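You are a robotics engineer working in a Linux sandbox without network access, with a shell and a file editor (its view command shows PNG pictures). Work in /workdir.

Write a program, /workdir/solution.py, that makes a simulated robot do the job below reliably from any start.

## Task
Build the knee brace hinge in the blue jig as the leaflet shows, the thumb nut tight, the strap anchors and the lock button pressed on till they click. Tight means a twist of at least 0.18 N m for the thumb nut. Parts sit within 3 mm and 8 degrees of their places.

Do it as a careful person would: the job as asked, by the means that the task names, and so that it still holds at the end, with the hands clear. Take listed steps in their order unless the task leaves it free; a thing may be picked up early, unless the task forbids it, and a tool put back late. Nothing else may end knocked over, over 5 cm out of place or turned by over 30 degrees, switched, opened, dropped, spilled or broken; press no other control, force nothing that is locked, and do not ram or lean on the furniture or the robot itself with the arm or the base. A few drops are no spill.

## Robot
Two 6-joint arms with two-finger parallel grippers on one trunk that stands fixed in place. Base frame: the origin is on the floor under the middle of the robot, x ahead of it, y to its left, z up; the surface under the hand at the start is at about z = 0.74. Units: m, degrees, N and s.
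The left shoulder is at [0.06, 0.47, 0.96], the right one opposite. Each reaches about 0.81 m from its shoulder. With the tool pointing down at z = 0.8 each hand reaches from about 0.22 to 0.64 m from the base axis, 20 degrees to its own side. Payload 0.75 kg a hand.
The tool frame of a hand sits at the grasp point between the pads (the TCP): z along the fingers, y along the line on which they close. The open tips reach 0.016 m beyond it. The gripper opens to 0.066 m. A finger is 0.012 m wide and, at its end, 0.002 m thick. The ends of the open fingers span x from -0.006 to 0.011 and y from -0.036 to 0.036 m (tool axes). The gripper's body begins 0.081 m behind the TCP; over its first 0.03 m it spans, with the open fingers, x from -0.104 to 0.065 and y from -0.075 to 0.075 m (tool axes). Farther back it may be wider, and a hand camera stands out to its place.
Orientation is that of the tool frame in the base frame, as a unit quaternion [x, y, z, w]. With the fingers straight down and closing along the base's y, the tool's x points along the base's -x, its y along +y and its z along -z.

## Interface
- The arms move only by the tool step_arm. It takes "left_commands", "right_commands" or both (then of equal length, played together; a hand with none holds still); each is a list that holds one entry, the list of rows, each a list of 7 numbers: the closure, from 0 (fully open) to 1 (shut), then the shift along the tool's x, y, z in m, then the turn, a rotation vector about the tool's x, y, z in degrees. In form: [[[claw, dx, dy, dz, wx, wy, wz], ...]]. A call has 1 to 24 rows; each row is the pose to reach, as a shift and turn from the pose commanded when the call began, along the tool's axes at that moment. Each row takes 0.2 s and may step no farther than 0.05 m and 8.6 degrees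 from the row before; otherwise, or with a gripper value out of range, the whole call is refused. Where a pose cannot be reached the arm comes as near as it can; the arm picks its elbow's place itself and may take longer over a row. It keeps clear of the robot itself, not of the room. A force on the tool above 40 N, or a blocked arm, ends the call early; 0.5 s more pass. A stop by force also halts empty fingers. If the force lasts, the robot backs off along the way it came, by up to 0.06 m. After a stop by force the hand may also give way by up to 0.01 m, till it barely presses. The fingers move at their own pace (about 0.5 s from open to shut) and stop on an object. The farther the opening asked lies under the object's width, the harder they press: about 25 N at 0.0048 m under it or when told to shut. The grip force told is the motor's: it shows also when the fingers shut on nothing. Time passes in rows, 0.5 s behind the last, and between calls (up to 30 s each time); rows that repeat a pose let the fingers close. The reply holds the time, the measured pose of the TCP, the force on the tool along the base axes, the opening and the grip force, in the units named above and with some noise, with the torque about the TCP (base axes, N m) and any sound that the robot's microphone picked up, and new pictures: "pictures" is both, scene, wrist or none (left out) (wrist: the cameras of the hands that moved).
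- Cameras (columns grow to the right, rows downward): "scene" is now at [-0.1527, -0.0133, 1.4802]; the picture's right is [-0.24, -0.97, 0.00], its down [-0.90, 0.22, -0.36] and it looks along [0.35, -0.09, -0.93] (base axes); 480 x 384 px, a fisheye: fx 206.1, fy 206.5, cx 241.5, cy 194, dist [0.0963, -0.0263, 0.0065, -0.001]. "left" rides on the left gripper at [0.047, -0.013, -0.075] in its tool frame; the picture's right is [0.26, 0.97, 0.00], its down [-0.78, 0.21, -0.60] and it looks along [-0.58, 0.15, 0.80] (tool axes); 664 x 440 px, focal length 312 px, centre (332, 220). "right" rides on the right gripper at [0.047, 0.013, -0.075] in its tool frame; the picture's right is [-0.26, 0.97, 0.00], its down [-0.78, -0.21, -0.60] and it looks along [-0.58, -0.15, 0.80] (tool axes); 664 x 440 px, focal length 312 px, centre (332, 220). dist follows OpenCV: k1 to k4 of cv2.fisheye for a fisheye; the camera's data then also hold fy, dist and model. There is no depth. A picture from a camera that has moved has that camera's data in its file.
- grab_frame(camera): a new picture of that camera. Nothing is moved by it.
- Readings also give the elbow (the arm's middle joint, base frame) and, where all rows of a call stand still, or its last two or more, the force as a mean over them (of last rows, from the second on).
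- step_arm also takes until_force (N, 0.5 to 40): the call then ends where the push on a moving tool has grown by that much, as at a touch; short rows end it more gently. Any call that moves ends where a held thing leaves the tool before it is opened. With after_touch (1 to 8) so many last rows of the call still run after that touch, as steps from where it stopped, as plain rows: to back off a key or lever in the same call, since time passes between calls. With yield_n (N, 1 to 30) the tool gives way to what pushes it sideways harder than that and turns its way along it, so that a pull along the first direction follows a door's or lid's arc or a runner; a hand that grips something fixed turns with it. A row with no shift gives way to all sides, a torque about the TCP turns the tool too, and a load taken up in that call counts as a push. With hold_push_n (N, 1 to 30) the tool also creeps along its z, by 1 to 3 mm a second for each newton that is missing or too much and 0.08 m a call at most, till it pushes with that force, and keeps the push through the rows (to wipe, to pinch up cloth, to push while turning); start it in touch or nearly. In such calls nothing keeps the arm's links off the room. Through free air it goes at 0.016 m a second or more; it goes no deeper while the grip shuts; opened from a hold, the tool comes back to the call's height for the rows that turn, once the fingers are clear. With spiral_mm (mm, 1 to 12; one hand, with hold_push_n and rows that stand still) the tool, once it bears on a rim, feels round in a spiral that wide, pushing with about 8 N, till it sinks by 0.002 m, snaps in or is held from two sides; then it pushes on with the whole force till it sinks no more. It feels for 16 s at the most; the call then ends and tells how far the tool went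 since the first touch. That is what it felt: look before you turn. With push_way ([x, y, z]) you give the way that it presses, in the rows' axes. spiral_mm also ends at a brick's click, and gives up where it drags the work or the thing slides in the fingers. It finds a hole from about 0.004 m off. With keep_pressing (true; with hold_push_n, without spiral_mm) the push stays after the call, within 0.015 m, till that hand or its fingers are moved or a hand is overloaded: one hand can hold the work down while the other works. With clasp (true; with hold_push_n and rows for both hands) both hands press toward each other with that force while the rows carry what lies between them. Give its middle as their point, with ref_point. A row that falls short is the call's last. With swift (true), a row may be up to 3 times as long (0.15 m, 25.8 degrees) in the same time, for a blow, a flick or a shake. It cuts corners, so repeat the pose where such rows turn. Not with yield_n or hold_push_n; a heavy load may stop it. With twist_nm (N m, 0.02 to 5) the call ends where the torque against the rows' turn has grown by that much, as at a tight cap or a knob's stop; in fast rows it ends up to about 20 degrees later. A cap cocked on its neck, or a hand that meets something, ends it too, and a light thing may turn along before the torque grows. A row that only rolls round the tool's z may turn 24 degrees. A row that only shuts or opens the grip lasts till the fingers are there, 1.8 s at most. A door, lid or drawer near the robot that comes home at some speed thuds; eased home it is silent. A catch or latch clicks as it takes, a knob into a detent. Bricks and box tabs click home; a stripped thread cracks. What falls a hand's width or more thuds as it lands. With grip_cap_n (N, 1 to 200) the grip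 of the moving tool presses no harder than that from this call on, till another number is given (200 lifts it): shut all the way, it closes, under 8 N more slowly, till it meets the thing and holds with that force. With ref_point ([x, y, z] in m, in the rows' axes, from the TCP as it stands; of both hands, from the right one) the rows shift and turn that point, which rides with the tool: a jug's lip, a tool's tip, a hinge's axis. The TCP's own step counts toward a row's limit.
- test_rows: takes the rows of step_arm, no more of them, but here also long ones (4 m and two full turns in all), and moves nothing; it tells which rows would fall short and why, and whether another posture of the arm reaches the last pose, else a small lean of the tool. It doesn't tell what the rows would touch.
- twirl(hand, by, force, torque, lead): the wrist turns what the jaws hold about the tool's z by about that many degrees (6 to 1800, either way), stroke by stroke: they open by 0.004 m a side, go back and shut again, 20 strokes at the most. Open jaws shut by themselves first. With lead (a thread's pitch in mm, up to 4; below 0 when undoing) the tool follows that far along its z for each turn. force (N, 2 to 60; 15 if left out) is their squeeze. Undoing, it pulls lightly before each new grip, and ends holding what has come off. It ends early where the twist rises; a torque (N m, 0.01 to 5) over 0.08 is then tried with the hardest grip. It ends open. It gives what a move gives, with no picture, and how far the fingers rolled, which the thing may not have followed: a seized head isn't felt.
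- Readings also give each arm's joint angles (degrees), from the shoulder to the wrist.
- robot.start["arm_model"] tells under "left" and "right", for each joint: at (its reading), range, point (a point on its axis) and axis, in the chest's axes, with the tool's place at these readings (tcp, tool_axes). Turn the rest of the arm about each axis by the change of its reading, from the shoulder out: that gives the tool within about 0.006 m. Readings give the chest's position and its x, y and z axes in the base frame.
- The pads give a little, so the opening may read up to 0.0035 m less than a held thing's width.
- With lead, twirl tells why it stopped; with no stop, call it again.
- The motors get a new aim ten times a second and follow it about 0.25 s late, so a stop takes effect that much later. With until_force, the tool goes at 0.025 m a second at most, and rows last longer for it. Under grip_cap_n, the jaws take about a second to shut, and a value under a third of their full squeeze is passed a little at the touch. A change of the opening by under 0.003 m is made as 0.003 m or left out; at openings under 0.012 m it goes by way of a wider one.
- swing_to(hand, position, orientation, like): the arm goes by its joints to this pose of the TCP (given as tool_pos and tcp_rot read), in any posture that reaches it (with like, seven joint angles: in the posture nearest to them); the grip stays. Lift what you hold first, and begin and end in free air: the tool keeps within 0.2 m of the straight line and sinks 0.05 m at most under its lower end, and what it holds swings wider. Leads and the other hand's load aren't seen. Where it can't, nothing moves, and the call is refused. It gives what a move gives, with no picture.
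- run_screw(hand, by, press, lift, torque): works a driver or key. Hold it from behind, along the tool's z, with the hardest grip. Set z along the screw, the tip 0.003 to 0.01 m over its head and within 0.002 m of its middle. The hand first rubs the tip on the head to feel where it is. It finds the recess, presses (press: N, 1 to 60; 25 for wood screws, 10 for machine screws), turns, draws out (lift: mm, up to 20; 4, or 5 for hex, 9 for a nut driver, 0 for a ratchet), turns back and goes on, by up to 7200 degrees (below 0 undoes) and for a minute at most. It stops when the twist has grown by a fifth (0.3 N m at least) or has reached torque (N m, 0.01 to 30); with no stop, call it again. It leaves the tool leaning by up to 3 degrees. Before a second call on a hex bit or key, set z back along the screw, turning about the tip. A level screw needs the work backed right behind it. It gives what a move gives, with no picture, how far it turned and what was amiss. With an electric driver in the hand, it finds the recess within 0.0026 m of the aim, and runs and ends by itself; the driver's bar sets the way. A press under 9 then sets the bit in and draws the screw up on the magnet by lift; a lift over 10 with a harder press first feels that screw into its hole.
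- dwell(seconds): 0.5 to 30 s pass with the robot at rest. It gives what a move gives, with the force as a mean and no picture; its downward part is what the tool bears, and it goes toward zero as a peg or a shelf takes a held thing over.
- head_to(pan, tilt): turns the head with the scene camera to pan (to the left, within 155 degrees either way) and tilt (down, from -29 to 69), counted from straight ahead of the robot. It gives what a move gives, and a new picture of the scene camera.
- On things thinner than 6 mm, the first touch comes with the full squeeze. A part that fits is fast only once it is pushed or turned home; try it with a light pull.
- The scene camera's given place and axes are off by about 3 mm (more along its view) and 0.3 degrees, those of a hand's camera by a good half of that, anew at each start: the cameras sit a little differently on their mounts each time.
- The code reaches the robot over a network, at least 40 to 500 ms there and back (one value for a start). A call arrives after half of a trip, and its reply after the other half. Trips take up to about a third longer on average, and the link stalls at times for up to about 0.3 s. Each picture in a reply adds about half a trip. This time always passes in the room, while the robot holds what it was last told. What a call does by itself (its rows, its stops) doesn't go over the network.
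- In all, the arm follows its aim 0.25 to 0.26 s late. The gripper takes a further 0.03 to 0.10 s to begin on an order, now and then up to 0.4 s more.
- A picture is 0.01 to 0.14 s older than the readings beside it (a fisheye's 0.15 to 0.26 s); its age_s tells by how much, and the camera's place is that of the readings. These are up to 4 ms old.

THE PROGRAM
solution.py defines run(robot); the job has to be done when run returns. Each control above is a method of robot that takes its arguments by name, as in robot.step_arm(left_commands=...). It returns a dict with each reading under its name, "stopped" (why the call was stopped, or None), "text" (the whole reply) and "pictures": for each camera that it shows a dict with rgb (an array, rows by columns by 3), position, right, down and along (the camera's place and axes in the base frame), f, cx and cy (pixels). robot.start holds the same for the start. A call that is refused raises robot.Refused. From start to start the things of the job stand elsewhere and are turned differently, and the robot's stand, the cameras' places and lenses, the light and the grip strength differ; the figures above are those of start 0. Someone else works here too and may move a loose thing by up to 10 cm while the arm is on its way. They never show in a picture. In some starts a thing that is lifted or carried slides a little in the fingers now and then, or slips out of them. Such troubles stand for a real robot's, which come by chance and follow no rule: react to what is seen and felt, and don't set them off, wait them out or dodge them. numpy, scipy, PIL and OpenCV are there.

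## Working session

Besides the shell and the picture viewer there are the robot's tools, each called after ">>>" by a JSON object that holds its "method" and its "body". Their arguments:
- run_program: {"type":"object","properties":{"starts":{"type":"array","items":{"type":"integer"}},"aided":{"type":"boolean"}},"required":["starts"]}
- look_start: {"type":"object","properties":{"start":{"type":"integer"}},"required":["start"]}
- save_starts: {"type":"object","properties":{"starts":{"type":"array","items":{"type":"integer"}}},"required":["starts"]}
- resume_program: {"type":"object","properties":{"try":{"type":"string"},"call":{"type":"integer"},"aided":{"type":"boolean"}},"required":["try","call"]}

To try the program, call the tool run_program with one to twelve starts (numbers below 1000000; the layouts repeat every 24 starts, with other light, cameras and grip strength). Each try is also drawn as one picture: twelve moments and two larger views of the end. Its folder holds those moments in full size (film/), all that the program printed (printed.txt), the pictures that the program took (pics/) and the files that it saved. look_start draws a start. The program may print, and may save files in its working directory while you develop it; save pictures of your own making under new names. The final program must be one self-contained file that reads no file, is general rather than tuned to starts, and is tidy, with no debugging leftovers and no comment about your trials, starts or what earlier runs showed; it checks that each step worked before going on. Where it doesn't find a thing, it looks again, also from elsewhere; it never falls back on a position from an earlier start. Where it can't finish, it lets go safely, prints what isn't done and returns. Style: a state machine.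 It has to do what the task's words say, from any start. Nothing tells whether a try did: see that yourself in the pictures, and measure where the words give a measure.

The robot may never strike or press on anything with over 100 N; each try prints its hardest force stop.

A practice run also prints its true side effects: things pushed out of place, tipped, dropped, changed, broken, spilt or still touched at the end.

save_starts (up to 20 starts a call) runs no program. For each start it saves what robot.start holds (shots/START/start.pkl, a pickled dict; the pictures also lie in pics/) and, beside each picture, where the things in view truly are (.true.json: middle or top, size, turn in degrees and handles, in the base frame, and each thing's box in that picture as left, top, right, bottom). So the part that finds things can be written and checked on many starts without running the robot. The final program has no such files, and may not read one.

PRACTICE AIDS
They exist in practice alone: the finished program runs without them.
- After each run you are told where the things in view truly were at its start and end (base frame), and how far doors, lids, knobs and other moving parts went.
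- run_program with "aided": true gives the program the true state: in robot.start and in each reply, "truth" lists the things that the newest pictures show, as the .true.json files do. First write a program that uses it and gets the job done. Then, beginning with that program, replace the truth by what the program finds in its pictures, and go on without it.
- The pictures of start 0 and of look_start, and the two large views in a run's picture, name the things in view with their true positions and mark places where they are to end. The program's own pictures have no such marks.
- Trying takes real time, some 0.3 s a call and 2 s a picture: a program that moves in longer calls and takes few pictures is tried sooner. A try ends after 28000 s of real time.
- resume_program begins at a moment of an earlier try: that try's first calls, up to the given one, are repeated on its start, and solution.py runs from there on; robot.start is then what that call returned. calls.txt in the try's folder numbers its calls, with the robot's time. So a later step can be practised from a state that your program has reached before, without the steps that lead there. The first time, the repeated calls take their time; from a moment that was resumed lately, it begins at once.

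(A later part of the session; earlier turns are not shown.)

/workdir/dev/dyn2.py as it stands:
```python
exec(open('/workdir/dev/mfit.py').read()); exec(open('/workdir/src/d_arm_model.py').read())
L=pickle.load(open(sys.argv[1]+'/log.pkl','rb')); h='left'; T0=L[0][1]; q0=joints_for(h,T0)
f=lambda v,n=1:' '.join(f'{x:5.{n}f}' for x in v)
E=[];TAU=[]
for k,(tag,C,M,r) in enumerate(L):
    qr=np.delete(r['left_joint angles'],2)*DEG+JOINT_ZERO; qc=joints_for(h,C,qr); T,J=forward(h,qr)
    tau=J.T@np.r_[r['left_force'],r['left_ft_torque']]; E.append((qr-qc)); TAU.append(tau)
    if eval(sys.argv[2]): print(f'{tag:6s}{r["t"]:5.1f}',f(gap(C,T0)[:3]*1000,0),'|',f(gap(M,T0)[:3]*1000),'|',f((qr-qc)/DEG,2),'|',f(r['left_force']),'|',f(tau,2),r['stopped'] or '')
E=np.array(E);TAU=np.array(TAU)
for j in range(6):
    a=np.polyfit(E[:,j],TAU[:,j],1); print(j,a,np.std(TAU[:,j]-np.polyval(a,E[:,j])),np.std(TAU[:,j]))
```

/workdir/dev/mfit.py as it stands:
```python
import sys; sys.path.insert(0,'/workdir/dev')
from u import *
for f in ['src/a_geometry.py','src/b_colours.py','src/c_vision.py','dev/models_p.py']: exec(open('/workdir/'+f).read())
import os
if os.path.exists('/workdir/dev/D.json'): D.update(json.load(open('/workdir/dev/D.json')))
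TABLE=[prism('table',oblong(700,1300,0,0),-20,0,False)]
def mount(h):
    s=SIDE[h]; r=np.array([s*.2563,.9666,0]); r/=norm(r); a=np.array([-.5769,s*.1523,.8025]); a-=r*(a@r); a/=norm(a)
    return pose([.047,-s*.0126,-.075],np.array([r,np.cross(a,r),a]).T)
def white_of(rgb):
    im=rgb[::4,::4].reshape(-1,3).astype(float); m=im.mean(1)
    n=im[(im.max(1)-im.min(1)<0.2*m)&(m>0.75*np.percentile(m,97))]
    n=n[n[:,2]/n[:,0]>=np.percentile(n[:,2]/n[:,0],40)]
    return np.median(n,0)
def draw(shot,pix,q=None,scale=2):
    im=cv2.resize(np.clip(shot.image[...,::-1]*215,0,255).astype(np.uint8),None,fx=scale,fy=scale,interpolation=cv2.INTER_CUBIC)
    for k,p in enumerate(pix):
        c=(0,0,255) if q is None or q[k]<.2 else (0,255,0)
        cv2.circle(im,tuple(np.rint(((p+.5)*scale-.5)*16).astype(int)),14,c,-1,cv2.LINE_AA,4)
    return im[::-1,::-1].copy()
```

>>> {"method": "run_program", "body": {"starts": [0], "aided": true}}

```text
start 0: the program ran to its end; ended at 25 s after 15 calls; force stops 1, the hardest at 57 N; side effects: none; picture: runs/008_start0/film.png
truly, at the start (base frame, m): round knee pad middle [0.657, 0.335, 0.745], turned -87.0 degrees; hinge hub middle [0.684, 0.426, 0.763], turned -90.0 degrees; long thigh bar middle [0.455, 0.146, 0.764], turned -93.0 degrees; nylon washer middle [0.388, -0.019, 0.759], turned -93.0 degrees; short calf bar middle [0.4, 0.157, 0.76], turned -93.0 degrees; nylon washer middle [0.442, -0.082, 0.759], turned -93.0 degrees; angle plate middle [0.41, -0.201, 0.762], turned -93.0 degrees; green stop pin middle [0.385, -0.08, 0.765], turned -93.0 degrees; red stop pin middle [0.383, -0.122, 0.765], turned -93.0 degrees; padded cuff middle [0.406, 0.33, 0.753], turned -112.0 degrees; padded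 cuff middle [0.417, 0.427, 0.753], turned -110.0 degrees; padded cuff middle [0.462, -0.322, 0.753], turned -86.0 degrees; padded cuff middle [0.509, -0.473, 0.753], turned -72.0 degrees; thumb nut middle [0.656, -0.278, 0.752], turned -113.0 degrees; lock button middle [0.771, -0.35, 0.747], turned -117.0 degrees; strap anchor middle [0.57, 0.363, 0.747], turned -79.0 degrees
truly, at the end (base frame, m): round knee pad middle [0.657, 0.335, 0.745], turned -87.0 degrees; hinge hub middle [0.684, 0.426, 0.763], turned -90.0 degrees; long thigh bar middle [0.455, 0.146, 0.764], turned -93.0 degrees; nylon washer middle [0.388, -0.019, 0.759], turned -93.0 degrees; short calf bar middle [0.4, 0.157, 0.76], turned -93.0 degrees; nylon washer middle [0.442, -0.082, 0.759], turned -93.0 degrees; angle plate middle [0.41, -0.201, 0.762], turned -93.0 degrees; green stop pin middle [0.385, -0.08, 0.765], turned -93.0 degrees; red stop pin middle [0.383, -0.122, 0.765], turned -93.0 degrees; padded cuff middle [0.406, 0.33, 0.753], turned -112.0 degrees; padded cuff middle [0.417, 0.427, 0.753], turned -110.0 degrees; padded cuff middle [0.462, -0.322, 0.753], turned -86.0 degrees; padded cuff middle [0.509, -0.473, 0.753], turned -72.0 degrees; thumb nut middle [0.656, -0.278, 0.752], turned -113.0 degrees; lock button middle [0.771, -0.35, 0.747], turned -117.0 degrees; strap anchor middle [0.57, 0.363, 0.747], turned -79.0 degrees
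-1.0]
right_ft_torque: [0.02, -0.04, 0.02]
right_opening: 0.0661
right_gripper_force: 0.1
right_joint angles: [51.6, 15.3, 0.0, 82.5, 0.0, 83.7, 51.2]
right_elbow: [0.1449, -0.3631, 1.234]
left joints allow a turn about the tool's z of: [160.0, -190.0]
chest position: [0.0002, -0.0, 0.9601]
chest axes: [[1.0, -0.0002, 0.0], [0.0002, 1.0, 0.0001], [0.0, -0.0001, 1.0]]
head pan, tilt: [-13.9, 68.8]
stops so far: 1, the hardest at 57 N
stopped in row 2 (left hand): the force on the tool passed its limit at 57 N (the readings are from after the stop); the commanded pose is now the measured one
t: 15.6
left_tool_pos: [0.5165, 0.3305, 0.7585]
left_tcp_rot: [0.169, 0.963, -0.036, 0.206]
left_force: [1.3, -1.0, 2.2]
left_ft_torque: [0.0, -0.07, 0.03]
left_opening: 0.0
left_gripper_force: 0.0
left_joint angles: [16.4, 33.0, 0.0, 109.5, 6.0, 13.6, -9.1]
left_elbow: [0.265, 0.4099, 1.1789]
right_tool_pos: [0.3263, -0.134, 0.9935]
right_tcp_rot: [-0.003, 1.0, -0.01, -0.008]
right_force: [-0.4, 0.3, -1.3]
right_ft_torque: [0.0, -0.01, 0.01]
right_opening: 0.0661
right_gripper_force: 0.0
right_joint angles: [51.6, 15.3, 0.0, 82.5, 0.0, 83.7, 51.2]
right_elbow: [0.1449, -0.3631, 1.234]
left joints allow a turn about the tool's z of: [170.0, -180.0]
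chest position: [0.0001, -0.0, 0.9601]
ches
t: 18.8
left_tool_pos: [0.517, 0.3307, 0.7581]
left_tcp_rot: [0.168, 0.963, -0.037, 0.209]
left_force: [-16.7, 5.6, 23.4]
left_mean force: [-12.75, 4.09, 19.45]
left_ft_torque: [0.17, 0.32, 0.05]
left_opening: 0.0
left_gripper_force: 0.5
left_joint angles: [16.3, 33.1, 0.0, 109.7, 7.0, 13.0, -10.2]
left_elbow: [0.265, 0.4099, 1.1789]
right_tool_pos: [0.3263, -0.1339, 0.9936]
right_tcp_rot: [-0.003, 1.0, -0.01, -0.008]
right_force: [-0.5, -1.2, -0.1]
right_mean force: [-0.18, -0.52, -0.22]
right_ft_torque: [-0.01, -0.02, 0.02]
right_opening: 0.0661
right_gripper_force: 0.0
right_joint angles: [
t: 21.8
left_tool_pos: [0.517, 0.3307, 0.7582]
left_tcp_rot: [0.169, 0.963, -0.037, 0.208]
left_force: [-14.8, 4.7, 22.5]
left_mean force: [-13.33, 4.13, 20.43]
left_ft_torque: [0.12, 0.24, 0.03]
left_opening: 0.0
left_gripper_force: 0.2
left_joint angles: [16.3, 33.1, 0.0, 109.7, 7.4, 13.0, -10.6]
left_elbow: [0.265, 0.4099, 1.1789]
right_tool_pos: [0.3263, -0.1338, 0.9936]
right_tcp_rot: [-0.003, 1.0, -0.01, -0.008]
right_force: [0.3, -1.0, 0.7]
right_mean force: [-0.34, -0.41, -0.24]
right_ft_torque: [0.05, -0.01, 0.05]
right_opening: 0.0661
right_gripper_force: 0.0
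right_joint angles: [51.
```

```bash
cd /workdir; python3 dev/dyn2.py $(ls -d runs/* | tail -1) True; grep -v "^right\|^chest\|^head\|elbow\|joint angles\|_rot" $(ls -d runs/* | tail -1)/printed.txt | head -40
```

```text
swing   2.1     0     0     0 |  -2.1  -0.4  -3.5 |  0.13  0.47 -0.10  0.04  0.45  0.45 |   0.4  -0.7   0.9 |  0.26 -0.46 -0.47  0.08 -0.14  0.01 
down    3.5     0     0   -60 |  -1.9  -0.6 -63.3 |  0.13  0.50 -0.14  0.43  0.23 -0.30 |   0.4   0.1   0.9 | -0.09 -0.45 -0.36 -0.02 -0.10 -0.01 
press   4.7     0     0   -70 |  -2.3  -0.6 -74.3 |  0.03  0.61 -0.04  0.60  0.01 -0.46 |  -0.1  -0.9   1.1 |  0.43 -0.52 -0.34  0.08 -0.07  0.02 
press   6.0     0     0   -80 |  -3.0  -0.4 -84.5 |  0.03  0.58  0.12  0.71 -0.13 -0.54 |   0.8  -0.3   0.6 |  0.04 -0.40 -0.47 -0.00 -0.16 -0.01 
press   7.2     0     0   -90 |  -3.4  -0.3 -94.5 |  0.03  0.53  0.14  1.03 -0.10 -1.04 |   0.5  -0.1   1.6 | -0.02 -0.82 -0.59 -0.00 -0.18 -0.01 
press   8.4     0     0  -100 |  -3.8  -0.1 -101.2 |  0.03  0.04  0.33  1.33  0.39 -1.52 |  -6.6   0.7  10.8 |  0.60 -3.64  0.10  0.07  0.53  0.01 
press   9.6     0     0  -110 |  -3.4   0.2 -101.7 | -0.07 -1.37  0.48  0.88  1.44 -0.96 | -21.0   7.1  32.3 | -0.31 -10.39  1.36 -0.03  1.90  0.02 
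press  10.5     0     0  -120 |  -4.4  -2.1 -101.2 |  0.13 -3.11  0.79  0.24  2.75 -0.40 |   0.0  -1.0   1.6 |  0.45 -0.88 -0.60  0.07 -0.21  0.02 stopped in row 2 (left hand): the force on the tool passed its limit at 57 N (the readings are from after the stop); the commanded pose is now the measured one
swing  11.6     0     0     0 |  -8.9   0.4 -19.8 |  0.23  1.97  0.70  0.24  0.05 -0.75 |  -1.8   0.0  -2.2 |  0.26  1.26  1.33  0.03  0.50 -0.01 
down   13.1     0     0   -60 |  -2.7   0.5 -63.9 |  0.13  0.50 -0.04 -0.97  0.23  1.30 |   0.2  -0.8   0.5 |  0.33 -0.28 -0.28  0.08 -0.07  0.02 
until  15.6     0     0  -160 |  -3.5   0.5 -101.5 |  0.13 -9.39  1.87 -11.40  8.33 11.61 |   1.3  -1.0   2.2 |  0.25 -1.43 -1.29  0.05 -0.51  0.02 stopped in row 10 (left hand): the force on the tool changed by as much as was asked; the commanded pose now lies on the row's line, as far along as the tool got
push   18.8     0     0   -60 |  -3.0   0.7 -101.9 |  0.03  5.90  0.26  2.03 -5.47 -2.10 | -16.7   5.6  23.4 | -0.28 -7.26  1.60 -0.03  1.62  0.03 
push   21.8     0     0   -60 |  -3.0   0.7 -101.8 |  0.03  5.90  0.26  2.43 -5.47 -2.50 | -14.8   4.7  22.5 | -0.11 -7.34  0.87 -0.01  1.23  0.02 
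dwell  23.4     0     0   -60 |  -3.0   0.7 -101.8 | -0.07  5.90  0.16  2.43 -5.47 -2.50 | -13.6   4.7  21.4 | -0.30 -7.04  0.68 -0.03  1.12  0.02 
up80   24.8     0     0   -60 |  -8.0   1.8 -44.9 |  0.03 -2.30 -0.64 -1.07  5.63  0.90 |  -0.2   0.2  -2.6 | -0.03  1.24  0.83 -0.03  0.22 -0.02 
0 [112.819   -0.0222] 0.2350362848065588 0.2817213135953629
1 [-22.2085  -2.3869] 3.211718490510499 3.526799067352132
2 [-22.3191   0.2664] 0.8250234970387009 0.8517864493231135
3 [-0.2472  0.0194] 0.043742094492286214 0.04585588424688098
4 [-6.729   0.4012] 0.5809972982388127 0.722440725128781
5 [0.014  0.0081] 0.014802180161212864 0.014823540352507231
t: 10.5
left_tool_pos: [0.5156, 0.3279, 0.7588]
left_force: [0.0, -1.0, 1.6]
left_ft_torque: [-0.04, -0.05, 0.01]
left_opening: 0.0
left_gripper_force: 0.1
left joints allow a turn about the tool's z of: [160.0, -190.0]
stops so far: 1, the hardest at 57 N
stopped in row 2 (left hand): the force on the tool passed its limit at 57 N (the readings are from after the stop); the commanded pose is now the measured one
t: 15.6
left_tool_pos: [0.5165, 0.3305, 0.7585]
left_force: [1.3, -1.0, 2.2]
left_ft_torque: [0.0, -0.07, 0.03]
left_opening: 0.0
left_gripper_force: 0.0
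left joints allow a turn about the tool's z of: [170.0, -180.0]
ches
t: 18.8
left_tool_pos: [0.517, 0.3307, 0.7581]
left_force: [-16.7, 5.6, 23.4]
left_mean force: [-12.75, 4.09, 19.45]
left_ft_torque: [0.17, 0.32, 0.05]
left_opening: 0.0
left_gripper_force: 0.5
t: 21.8
left_tool_pos: [0.517, 0.3307, 0.7582]
left_force: [-14.8, 4.7, 22.5]
left_mean force: [-13.33, 4.13, 20.43]
left_ft_torque: [0.12, 0.24, 0.03]
left_opening: 0.0
left_gripper_force: 0.2
```

```bash
cd /workdir; ls -la . src dev runs
```

```text
.:
total 44
drwxr-xr-x  8 agent agent 4096 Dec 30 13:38 .
drwxr-xr-x 22 root  root  4096 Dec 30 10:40 ..
drwxr-xr-x  2 agent agent 4096 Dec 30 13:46 dev
drwxr-xr-x  2 agent agent 4096 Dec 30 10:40 pics
drwxr-xr-x  9 agent agent 4096 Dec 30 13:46 runs
drwxr-xr-x 22 agent agent 4096 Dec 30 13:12 shots
-rw-r--r--  1 agent agent 7968 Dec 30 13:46 solution.py
drwxr-xr-x  2 agent agent 4096 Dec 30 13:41 src
drwxr-xr-x  3 agent agent 4096 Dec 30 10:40 start0

dev:
total 124
drwxr-xr-x 2 agent agent  4096 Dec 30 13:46 .
drwxr-xr-x 8 agent agent  4096 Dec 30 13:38 ..
-rw-r--r-- 1 agent agent  3671 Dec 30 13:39 D.json
-rw-r--r-- 1 agent agent 39340 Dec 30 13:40 armerr.pkl
-rw-r--r-- 1 agent agent  1152 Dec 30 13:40 armerr.py
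-rw-r--r-- 1 agent agent  1578 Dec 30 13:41 armerr2.py
-rw-r--r-- 1 agent agent  3623 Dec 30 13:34 ba0.py
-rw-r--r-- 1 agent agent  2227 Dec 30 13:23 base0.py
-rw-r--r-- 1 agent agent   452 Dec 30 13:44 dyn.py
-rw-r--r-- 1 agent agent   810 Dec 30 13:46 dyn2.py
-rw-r--r-- 1 agent agent  3768 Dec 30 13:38 finger.pkl
-rw-r--r-- 1 agent agent  2659 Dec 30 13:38 fit_finger.py
-rw-r--r-- 1 agent agent  6234 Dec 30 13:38 fit_model.py
-rw-r--r-- 1 agent agent  1151 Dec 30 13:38 mfit.py
-rw-r--r-- 1 agent agent  5223 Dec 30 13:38 models_p.py
-rw-r--r-- 1 agent agent   813 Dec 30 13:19 mont.py
-rw-r--r-- 1 agent agent 11582 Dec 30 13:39 state.pkl
-rw-r--r-- 1 agent agent   736 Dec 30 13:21 u.py

runs:
total 36
drwxr-xr-x 9 agent agent 4096 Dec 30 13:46 .
drwxr-xr-x 8 agent agent 4096 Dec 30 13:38 ..
drwxr-xr-x 3 agent agent 4096 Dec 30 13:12 002_start1
drwxr-xr-x 4 agent agent 4096 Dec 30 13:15 003_start0
drwxr-xr-x 4 agent agent 4096 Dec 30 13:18 004_start0
drwxr-xr-x 4 agent agent 4096 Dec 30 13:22 005_start0
drwxr-xr-x 4 agent agent 4096 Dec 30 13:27 006_start0
drwxr-xr-x 4 agent agent 4096 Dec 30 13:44 007_start0
drwxr-xr-x 4 agent agent 4096 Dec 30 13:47 008_start0

src:
total 36
drwxr-xr-x 2 agent agent 4096 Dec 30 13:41 .
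drwxr-xr-x 8 agent agent 4096 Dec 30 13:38 ..
-rw-r--r-- 1 agent agent 4160 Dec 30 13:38 a_geometry.py
-rw-r--r-- 1 agent agent 1032 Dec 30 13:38 b_colours.py
-rw-r--r-- 1 agent agent 9735 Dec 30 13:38 c_vision.py
-rw-r--r-- 1 agent agent 2171 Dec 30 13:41 d_arm_model.py
```

```bash
cd /workdir; cat src/a_geometry.py src/b_colours.py src/c_vision.py src/d_arm_model.py
```

```text
import itertools
from collections import namedtuple

import cv2
import numpy as np
from scipy.spatial import ConvexHull
from scipy.spatial.transform import Rotation

MM = 0.001
DEG = np.pi / 180
TABLE_Z = 0.74
HANDS = ("left", "right")
SIDE = {"left": 1.0, "right": -1.0}


# ---------------------------------------------------------------- poses (4 x 4 matrices)

def turn(vector):
    return cv2.Rodrigues(np.asarray(vector, float))[0]


def turn_vector(matrix):
    return Rotation.from_matrix(matrix).as_rotvec()


def rot_y(angle):
    return turn([0.0, angle, 0.0])


def rot_z(angle):
    return turn([0.0, 0.0, angle])


def pose(position=(0, 0, 0), rotation=None):
    result = np.eye(4)
    result[:3, 3] = position
    if rotation is not None:
        result[:3, :3] = rotation
    return result


def inverse(t):
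    return pose(-t[:3, :3].T @ t[:3, 3], t[:3, :3].T)


def apply(t, points):
    return np.asarray(points) @ t[:3, :3].T + t[:3, 3]


def nudge(t, step):
    """Shift by step[:3] and turn by step[3:] about the pose's own origin, in its parent's axes."""
    return pose(t[:3, 3] + step[:3], turn(step[3:]) @ t[:3, :3])


def gap(a, b):
    """The step that nudges b to a."""
    return np.r_[a[:3, 3] - b[:3, 3], turn_vector(a[:3, :3] @ b[:3, :3].T)]


def shifted(t, shift):
    return pose(t[:3, 3] + shift, t[:3, :3])


def raised(t, height):
    return shifted(t, [0, 0, height])


def yaw_of(t):
    return np.arctan2(t[1, 0] - t[0, 1], t[0, 0] + t[1, 1])


def tilt_of(t):
    return np.arccos(np.clip(t[2, 2], -1, 1))


def wrap(angle, period=2 * np.pi):
    return (angle + period / 2) % period - period / 2


def norm(vector):
    return float(np.linalg.norm(vector))


def spread(shift, tilt, yaw=None, height=None):
    """Covariance of a pose step."""
    height = shift if height is None else height
    yaw = tilt if yaw is None else yaw
    return np.diag(np.square([shift, shift, height, tilt, tilt, yaw]))


def skew(v):
    return np.array([[0, -v[2], v[1]], [v[2], 0, -v[0]], [-v[1], v[0], 0]])


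# ---------------------------------------------------------------- convex solids

class Solid:
    """A convex piece of a thing. Corners are given in mm."""

    def __init__(self, corners, colour, seen=True):
        self.corners = np.asarray(corners, float) * MM
        self.colour = colour
        self.seen = seen
        planes = ConvexHull(self.corners).equations
        self.planes = planes[np.unique(planes.round(5), axis=0, return_index=True)[1]]


def ring(radius, x=0.0, y=0.0, sides=None, phase=0.0):
    sides = sides or (12 if radius < 3 else 20 if radius < 8 else 44)
    angles = (np.arange(sides) + phase) * 2 * np.pi / sides
    return np.c_[x + radius * np.cos(angles), y + radius * np.sin(angles)]


def oblong(length, width, x=0.0, y=0.0, round_=0.0):
    """Outline that is length long along x, with points along long sides so that it can be cut at the camera."""
    a, b = length / 2 - round_, width / 2 - round_
    if round_:
        arc = np.linspace(0, np.pi / 2, 6)
        quarter = np.c_[a + round_ * np.cos(arc), b + round_ * np.sin(arc)]
    else:
        quarter = np.array([[a, b]])
    along_x = [[u, width / 2] for u in np.arange(0, a - 5, 20)] if length > 70 else []
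    along_y = [[length / 2, v] for v in np.arange(0, b - 5, 20)] if width > 70 else []
    quarter = np.vstack([quarter, *along_x, *along_y])
    return np.vstack([quarter * s for s in ((1, 1), (1, -1), (-1, 1), (-1, -1))]) + [x, y]


def stack(colour, *levels, seen=True):
    """The solid spanned by outlines at heights."""
    return Solid(np.vstack([np.c_[line, np.full(len(line), z)] for line, z in levels]), colour, seen)


def prism(colour, outline, low, high, seen=True):
    return stack(colour, (outline, low), (outline, high), seen=seen)


def mark(colour, outline, z, layer=1):
    return prism(colour, outline, z, z + 0.03 * layer)


def peg(x, y, radius, low, high, tip, point):
    """A steel pin whose last tip mm taper to the radius point."""
    sides = len(ring(radius))
    return stack("steel", (ring(radius, x, y), low), (ring(radius, x, y), high - tip), (ring(point, x, y, sides), high))

# Colour of each surface as a share of the table's (red, green, blue), and how much its brightness varies.
COLOURS = {
    "unknown": (0.6, 0.6, 0.6, 3.0), "table": (0.95, 0.95, 0.95, 0.12), "finger": (0.17, 0.17, 0.16, 0.5),
    "blue": (0.48, 0.7, 0.92, 0.15), "block": (1.05, 1.05, 0.95, 0.1), "block side": (0.7, 0.7, 0.65, 0.25),
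    "steel": (0.62, 0.64, 0.66, 0.35), "wood": (0.8, 0.6, 0.35, 0.25), "navy": (0.14, 0.3, 0.68, 0.25),
    "black": (0.24, 0.24, 0.23, 0.25), "nylon": (1.1, 1.1, 1.0, 0.1), "bore": (0.55, 0.55, 0.5, 0.35),
    "alu": (0.95, 0.97, 0.95, 0.15), "hole": (0.35, 0.3, 0.25, 0.5), "teal": (0.35, 0.8, 0.8, 0.2),
    "orange": (1.1, 0.65, 0.35, 0.2), "grey": (0.75, 0.77, 0.77, 0.12), "grey side": (0.5, 0.5, 0.5, 0.25),
    "red": (0.85, 0.22, 0.2, 0.25), "green": (0.25, 0.65, 0.3, 0.25), "foam": (0.12, 0.14, 0.28, 0.3),
    "shell": (0.6, 0.62, 0.64, 0.18), "slot": (0.25, 0.25, 0.25, 0.3), "brass": (0.55, 0.38, 0.1, 0.35),
    "dark": (0.08, 0.07, 0.07, 0.5), "strip": (0.65, 0.65, 0.62, 0.4),
}


# ---------------------------------------------------------------- pictures and edges

class Shot:
    """A hand camera's picture with its colours scaled so that the table is white."""

    def __init__(self, picture, white):
        self.f = picture["f"]
        self.centre = np.array([picture["cx"], picture["cy"]]) - 0.5
        self.image = cv2.GaussianBlur(picture["rgb"].astype(np.float32) / np.float32(white), (0, 0), 0.6)
        self.size = np.array(self.image.shape[1::-1])
        self.slopes = None

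    def project(self, points):
        return points[..., :2] / np.maximum(points[..., 2:], 1e-4) * self.f + self.centre

    def rays(self, pixels):
        return np.c_[(pixels - self.centre) / self.f, np.ones(len(pixels))]

    def inside(self, pixels, margin=4):
        return ((pixels > margin) & (pixels < self.size - 1 - margin)).all(-1)

    def colours(self, pixels):
        return cv2.remap(self.image, pixels.astype(np.float32), None, cv2.INTER_LINEAR, borderMode=cv2.BORDER_REPLICATE)

    def slope_at(self, pixels):
        if self.slopes is None:
            soft = cv2.GaussianBlur(self.image, (0, 0), 1.5)
            self.slopes = np.dstack([cv2.Sobel(soft, -1, 1, 0, scale=0.5), cv2.Sobel(soft, -1, 0, 1, scale=0.5)])
        index = np.clip(np.rint(pixels).astype(int), 0, self.size - 1)
        return self.slopes[index[..., 1], index[..., 0]]


def contrast_table():
    """For each pair of colours: the direction that tells them apart best, scaled to 1, and how clear that is."""
    means = np.array([COLOURS[c][:3] for c in COLOURS])
    covs = [np.outer(m, m) * COLOURS[c][3] ** 2 + np.eye(3) * (0.02 + 0.03 * m.mean()) ** 2 for c, m in zip(COLOURS, means)]
    way, clear = np.zeros((len(means), len(means), 3)), np.zeros((len(means), len(means)))
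    for i, j in itertools.permutations(range(len(means)), 2):
        direction = np.linalg.solve(covs[i] + covs[j], means[i] - means[j])
        strength = direction @ (means[i] - means[j]) + 1e-9
        way[i, j] = direction / strength
        noise = 0.012 * norm(way[i, j])
        clear[i, j] = min(1.0, np.sqrt(strength) / 2.5, 0.08 / noise) if strength > 0.8 else 0.0
    return means, np.linalg.inv(covs), way, clear


COLOUR_INDEX = {name: i for i, name in enumerate(COLOURS)}
COLOUR_MEAN, COLOUR_WEIGHT, COLOUR_WAY, COLOUR_CLEAR = contrast_table()


class Sketch:
    """How a list of (solids, pose in the camera) would appear in a shot."""

    def __init__(self, shot, things):
        self.shot = shot
        self.things = things
        self.pieces = []
        for owner, (solids, place) in enumerate(things):
            for solid in solids:
                corners = apply(place, solid.corners)
                ahead = np.flatnonzero(corners[:, 2] > 0.004)
                if len(ahead) < 3:
                    continue
                pixels = shot.project(corners[ahead])
                low, high = pixels.min(0), pixels.max(0)
                if len(ahead) < len(corners):
                    low, high = low - 2000, high + 2000
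                if (high > 0).all() and (low < shot.size).all():
                    self.pieces.append((owner, solid, ahead, pixels, low, high))
        self.owners = np.array([p[0] for p in self.pieces] + [-1])
        self.colours = np.array([COLOUR_INDEX[p[1].colour] for p in self.pieces] + [COLOUR_INDEX["unknown"]])

    def cast(self, pixels):
        """Index of the piece that each pixel shows (-1 for none), and its depth."""
        rays = self.shot.rays(pixels)
        depth, hit = np.full(len(rays), np.inf), np.full(len(rays), -1)
        u, v = pixels[:, 0], pixels[:, 1]
        for k, (owner, solid, _, _, low, high) in enumerate(self.pieces):
            near = np.flatnonzero((u >= low[0]) & (u <= high[0]) & (v >= low[1]) & (v <= high[1]))
            if len(near):
                place = self.things[owner][1]
                normals = solid.planes[:, :3] @ place[:3, :3].T
                slope = rays[near] @ normals.T + 1e-12
                reach = (normals @ place[:3, 3] - solid.planes[:, 3]) / slope
                enter = np.where(slope < 0, reach, 0).max(1)
                leave = np.where(slope > 0, reach, np.inf).min(1)
                first = (enter < leave) & (enter > 0) & (enter < depth[near])
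                depth[near[first]], hit[near[first]] = enter[first], k
        return hit, depth

    def edges(self, owners, spacing=4.0):
        """Points on the visible outlines of these things, where the colour should change."""
        found = []
        for k, (owner, solid, ahead, pixels, _, _) in enumerate(self.pieces):
            if owner not in owners or not solid.seen:
                continue
            hull = cv2.convexHull(pixels.astype(np.float32), returnPoints=False)[:, 0]
            after = np.roll(hull, -1)
            sides = pixels[after] - pixels[hull]
            lengths = np.linalg.norm(sides, axis=1) + 1e-9
            useful = np.minimum(lengths, 700)
            ends = np.cumsum(useful)
            at = np.arange(spacing / 2, ends[-1], spacing if ends[-1] < 700 else 2 * spacing)
            side = np.searchsorted(ends, at)
            part = 1 - (ends[side] - at) / useful[side]
            first, second = ahead[hull[side]], ahead[after[side]]
            depths = apply(self.things[owner][1], solid.corners)[:, 2]
            part = part * depths[first] / (part * depths[first] + (1 - part) * depths[second])
            points = solid.corners[first] * (1 - part[:, None]) + solid.corners[second] * part[:, None]
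            normals = (sides / lengths[:, None])[side][:, ::-1] * [1, -1]
            found.append(np.c_[np.full(len(at), k), apply(self.things[owner][1], points), points, normals, first, second, part])
        found = np.vstack(found) if found else np.zeros((0, 12))
        found = found[self.shot.inside(self.shot.project(found[:, 1:4]))]
        piece, normals = found[:, 0].astype(int), found[:, 7:9]
        pixels = self.shot.project(found[:, 1:4])
        offsets = np.array([-2.5, -0.4, 0.4, 2.5, -6.0, 6.0])
        hit, depth = self.cast((pixels + offsets[:, None, None] * normals).reshape(-1, 2))
        hit, depth = hit.reshape(6, -1), depth.reshape(6, -1)
        colour = self.colours[hit]
        finger = COLOUR_INDEX["finger"]
        keep = (hit[1] == piece) & (colour[2] == colour[3]) & (COLOUR_CLEAR[colour[1], colour[2]] > 0)
        keep &= (colour[0] == colour[1]) | (COLOUR_CLEAR[colour[0], colour[1]] < 0.5)
        keep &= depth[2] > found[:, 3] - 0.002
        keep &= (colour[1] == finger) | ~((colour == finger) & (depth < found[:, 3] + 0.004)).any(0) & (colour[2] != finger) | False
        return Edges(self.owners[piece][keep], found[keep, 4:7], normals[keep], colour[1][keep], colour[2][keep],
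                     np.c_[found[keep, :1], found[keep, 9:]])


Edges = namedtuple("Edges", "owner point normal inner outer source")


def unlike(colours, index):
    """Squared distance of colours (points by samples by 3) from the colour expected at each point."""
    off = colours - COLOUR_MEAN[index][:, None]
    return (off @ COLOUR_WEIGHT[index] * off).sum(-1)


def find_edges(shot, edges, pixels, reach):
    """Along each normal: the offset of the best-fitting colour step, and how convincing it is (0 to 1)."""
    reach = np.broadcast_to(reach, len(pixels))
    span = int(np.ceil(reach.max())) + 4
    offsets = np.arange(-span, span + 0.1, 0.5)
    line = pixels[:, None] + offsets[:, None] * edges.normal[:, None]
    along = edges.normal[:, None, ::-1] * [1, -1]
    profile = (shot.colours(line) + shot.colours(line + along) + shot.colours(line - along)) / 3
    value = np.einsum("nkc,nc->nk", profile, COLOUR_WAY[edges.inner, edges.outer])
    step = (value[:, 2:-8] + value[:, 3:-7] - value[:, 7:-3] - value[:, 8:-2]) / 2
    offsets = offsets[5:-5]
    fitting = 1 / (1 + (unlike(profile[:, :-10], edges.inner) + unlike(profile[:, 10:], edges.outer)) / 25)
    peak = np.zeros(step.shape, bool)
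    peak[:, 1:-1] = (step[:, 1:-1] >= step[:, :-2]) & (step[:, 1:-1] > step[:, 2:])
    quality = np.clip(step / 0.45, 0, 1) * np.minimum(1.4 * fitting, 1) * peak * (step > 0.1)
    best = np.clip((quality * np.exp(-np.square(offsets / reach[:, None]))).argmax(1), 1, len(offsets) - 2)
    rows = np.arange(len(best))
    before, here, after = step[rows, best - 1], step[rows, best], step[rows, best + 1]
    fine = np.clip(0.5 * (before - after) / np.minimum(before - 2 * here + after, -1e-6), -0.5, 0.5)
    offset = offsets[best] + 0.5 * fine
    return offset, quality[rows, best] * (np.abs(offset) < 1.3 * reach)


def best_shift(shot, edges, pixels, reach):
    """The shift of the whole sketch, up to reach pixels, that lays its edges on the picture's."""
    pick = np.arange(0, len(pixels), max(1, len(pixels) // 250))
    pattern = -np.einsum("nd,nc->ndc", edges.normal[pick], COLOUR_WAY[edges.inner[pick], edges.outer[pick]]).reshape(-1, 6)
    steps = np.arange(-(reach // 2) * 2, reach + 1, 2.0)
    shifts = np.array(list(itertools.product(steps, steps)))
    response = np.einsum("snk,nk->sn", shot.slope_at(pixels[pick] + shifts[:, None]), pattern.astype(np.float32))
    score = np.clip(response, -0.2, 0.6) @ COLOUR_CLEAR[edges.inner[pick], edges.outer[pick]]
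    return shifts[(score * (1 - 0.15 * (shifts ** 2).sum(1) / reach ** 2)).argmax()]


def pixel_slopes(shot, points):
    """How the pixels of points (camera frame) move with a shift and a turn of them about the camera."""
    x, y, z = points.T
    zero = np.zeros(len(z))
    by_shift = (shot.f / z)[:, None, None] * np.stack([np.c_[zero + 1, zero, -x / z], np.c_[zero, zero + 1, -y / z]], 1)
    return np.concatenate([by_shift, np.cross(points[:, None], by_shift)], 2)


# ---------------------------------------------------------------- the arms' geometry

UPPER_ARM, FOREARM, HAND = 0.3059, 0.3, 0.2
JOINT_LOW = np.array([-175, -92, 1, -175, -105, -175]) * DEG
JOINT_HIGH = np.array([175, 81, 166, 175, 126, 175]) * DEG
JOINT_ZERO = np.array([0, 11.31, -11.31, 0, 0, 0]) * DEG


def shoulder(hand):
    return np.array([0.06, 0.47 * SIDE[hand], 0.96])


def forward(hand, q):
    """The tool's pose at these joint angles, and how a step of it follows from a step of the joints."""
    side = SIDE[hand]
    axes = ([0, 0, -side], [0, 1, 0], [0, 1, 0], [0, 0, -side], [0, 1, 0], [0, 0, -side])
    links = (0, UPPER_ARM, FOREARM, 0, 0, HAND)
    rotation, point, joints = np.eye(3), shoulder(hand), []
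    for axis, angle, link in zip(axes, q, links):
        joints.append((point, rotation @ axis))
        rotation = rotation @ turn(np.multiply(axis, angle))
        point = point + rotation[:, 2] * link
    points, ways = np.array(joints).transpose(1, 0, 2)
    return pose(point, rotation), np.c_[np.cross(ways, point - points), ways].T


def joints_for(hand, tool, near=None):
    """Elbow-up joint angles for a tool pose; of the two wrist postures, the one that is nearer to near."""
    side = SIDE[hand]
    wrist = tool[:3, 3] - HAND * tool[:3, 2] - shoulder(hand)
    length = min(norm(wrist), UPPER_ARM + FOREARM - 1e-6)
    heading = np.arctan2(wrist[1], wrist[0])
    elbow = np.arccos(np.clip((length ** 2 - UPPER_ARM ** 2 - FOREARM ** 2) / (2 * UPPER_ARM * FOREARM), -1, 1))
    lift = np.arctan2(norm(wrist[:2]), wrist[2]) - np.arctan2(FOREARM * np.sin(elbow), UPPER_ARM + FOREARM * np.cos(elbow))
    rest = (rot_z(heading) @ rot_y(lift + elbow)).T @ tool[:3, :3]
    roll, bend, spin = np.arctan2(rest[1, 2], rest[0, 2]), np.arccos(np.clip(rest[2, 2], -1, 1)), np.arctan2(rest[2, 1], -rest[2, 0])
    options = [np.array([-side * heading, lift, elbow, wrap(-side * (roll + flip)), bend * sign, wrap(-side * (spin + flip))])
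               for flip, sign in ((0, 1), (np.pi, -1))]
    if near is None:
        return min(options, key=lambda q: abs(q[3]))
    return min(options, key=lambda q: np.abs(q - near)[3:].sum())
```

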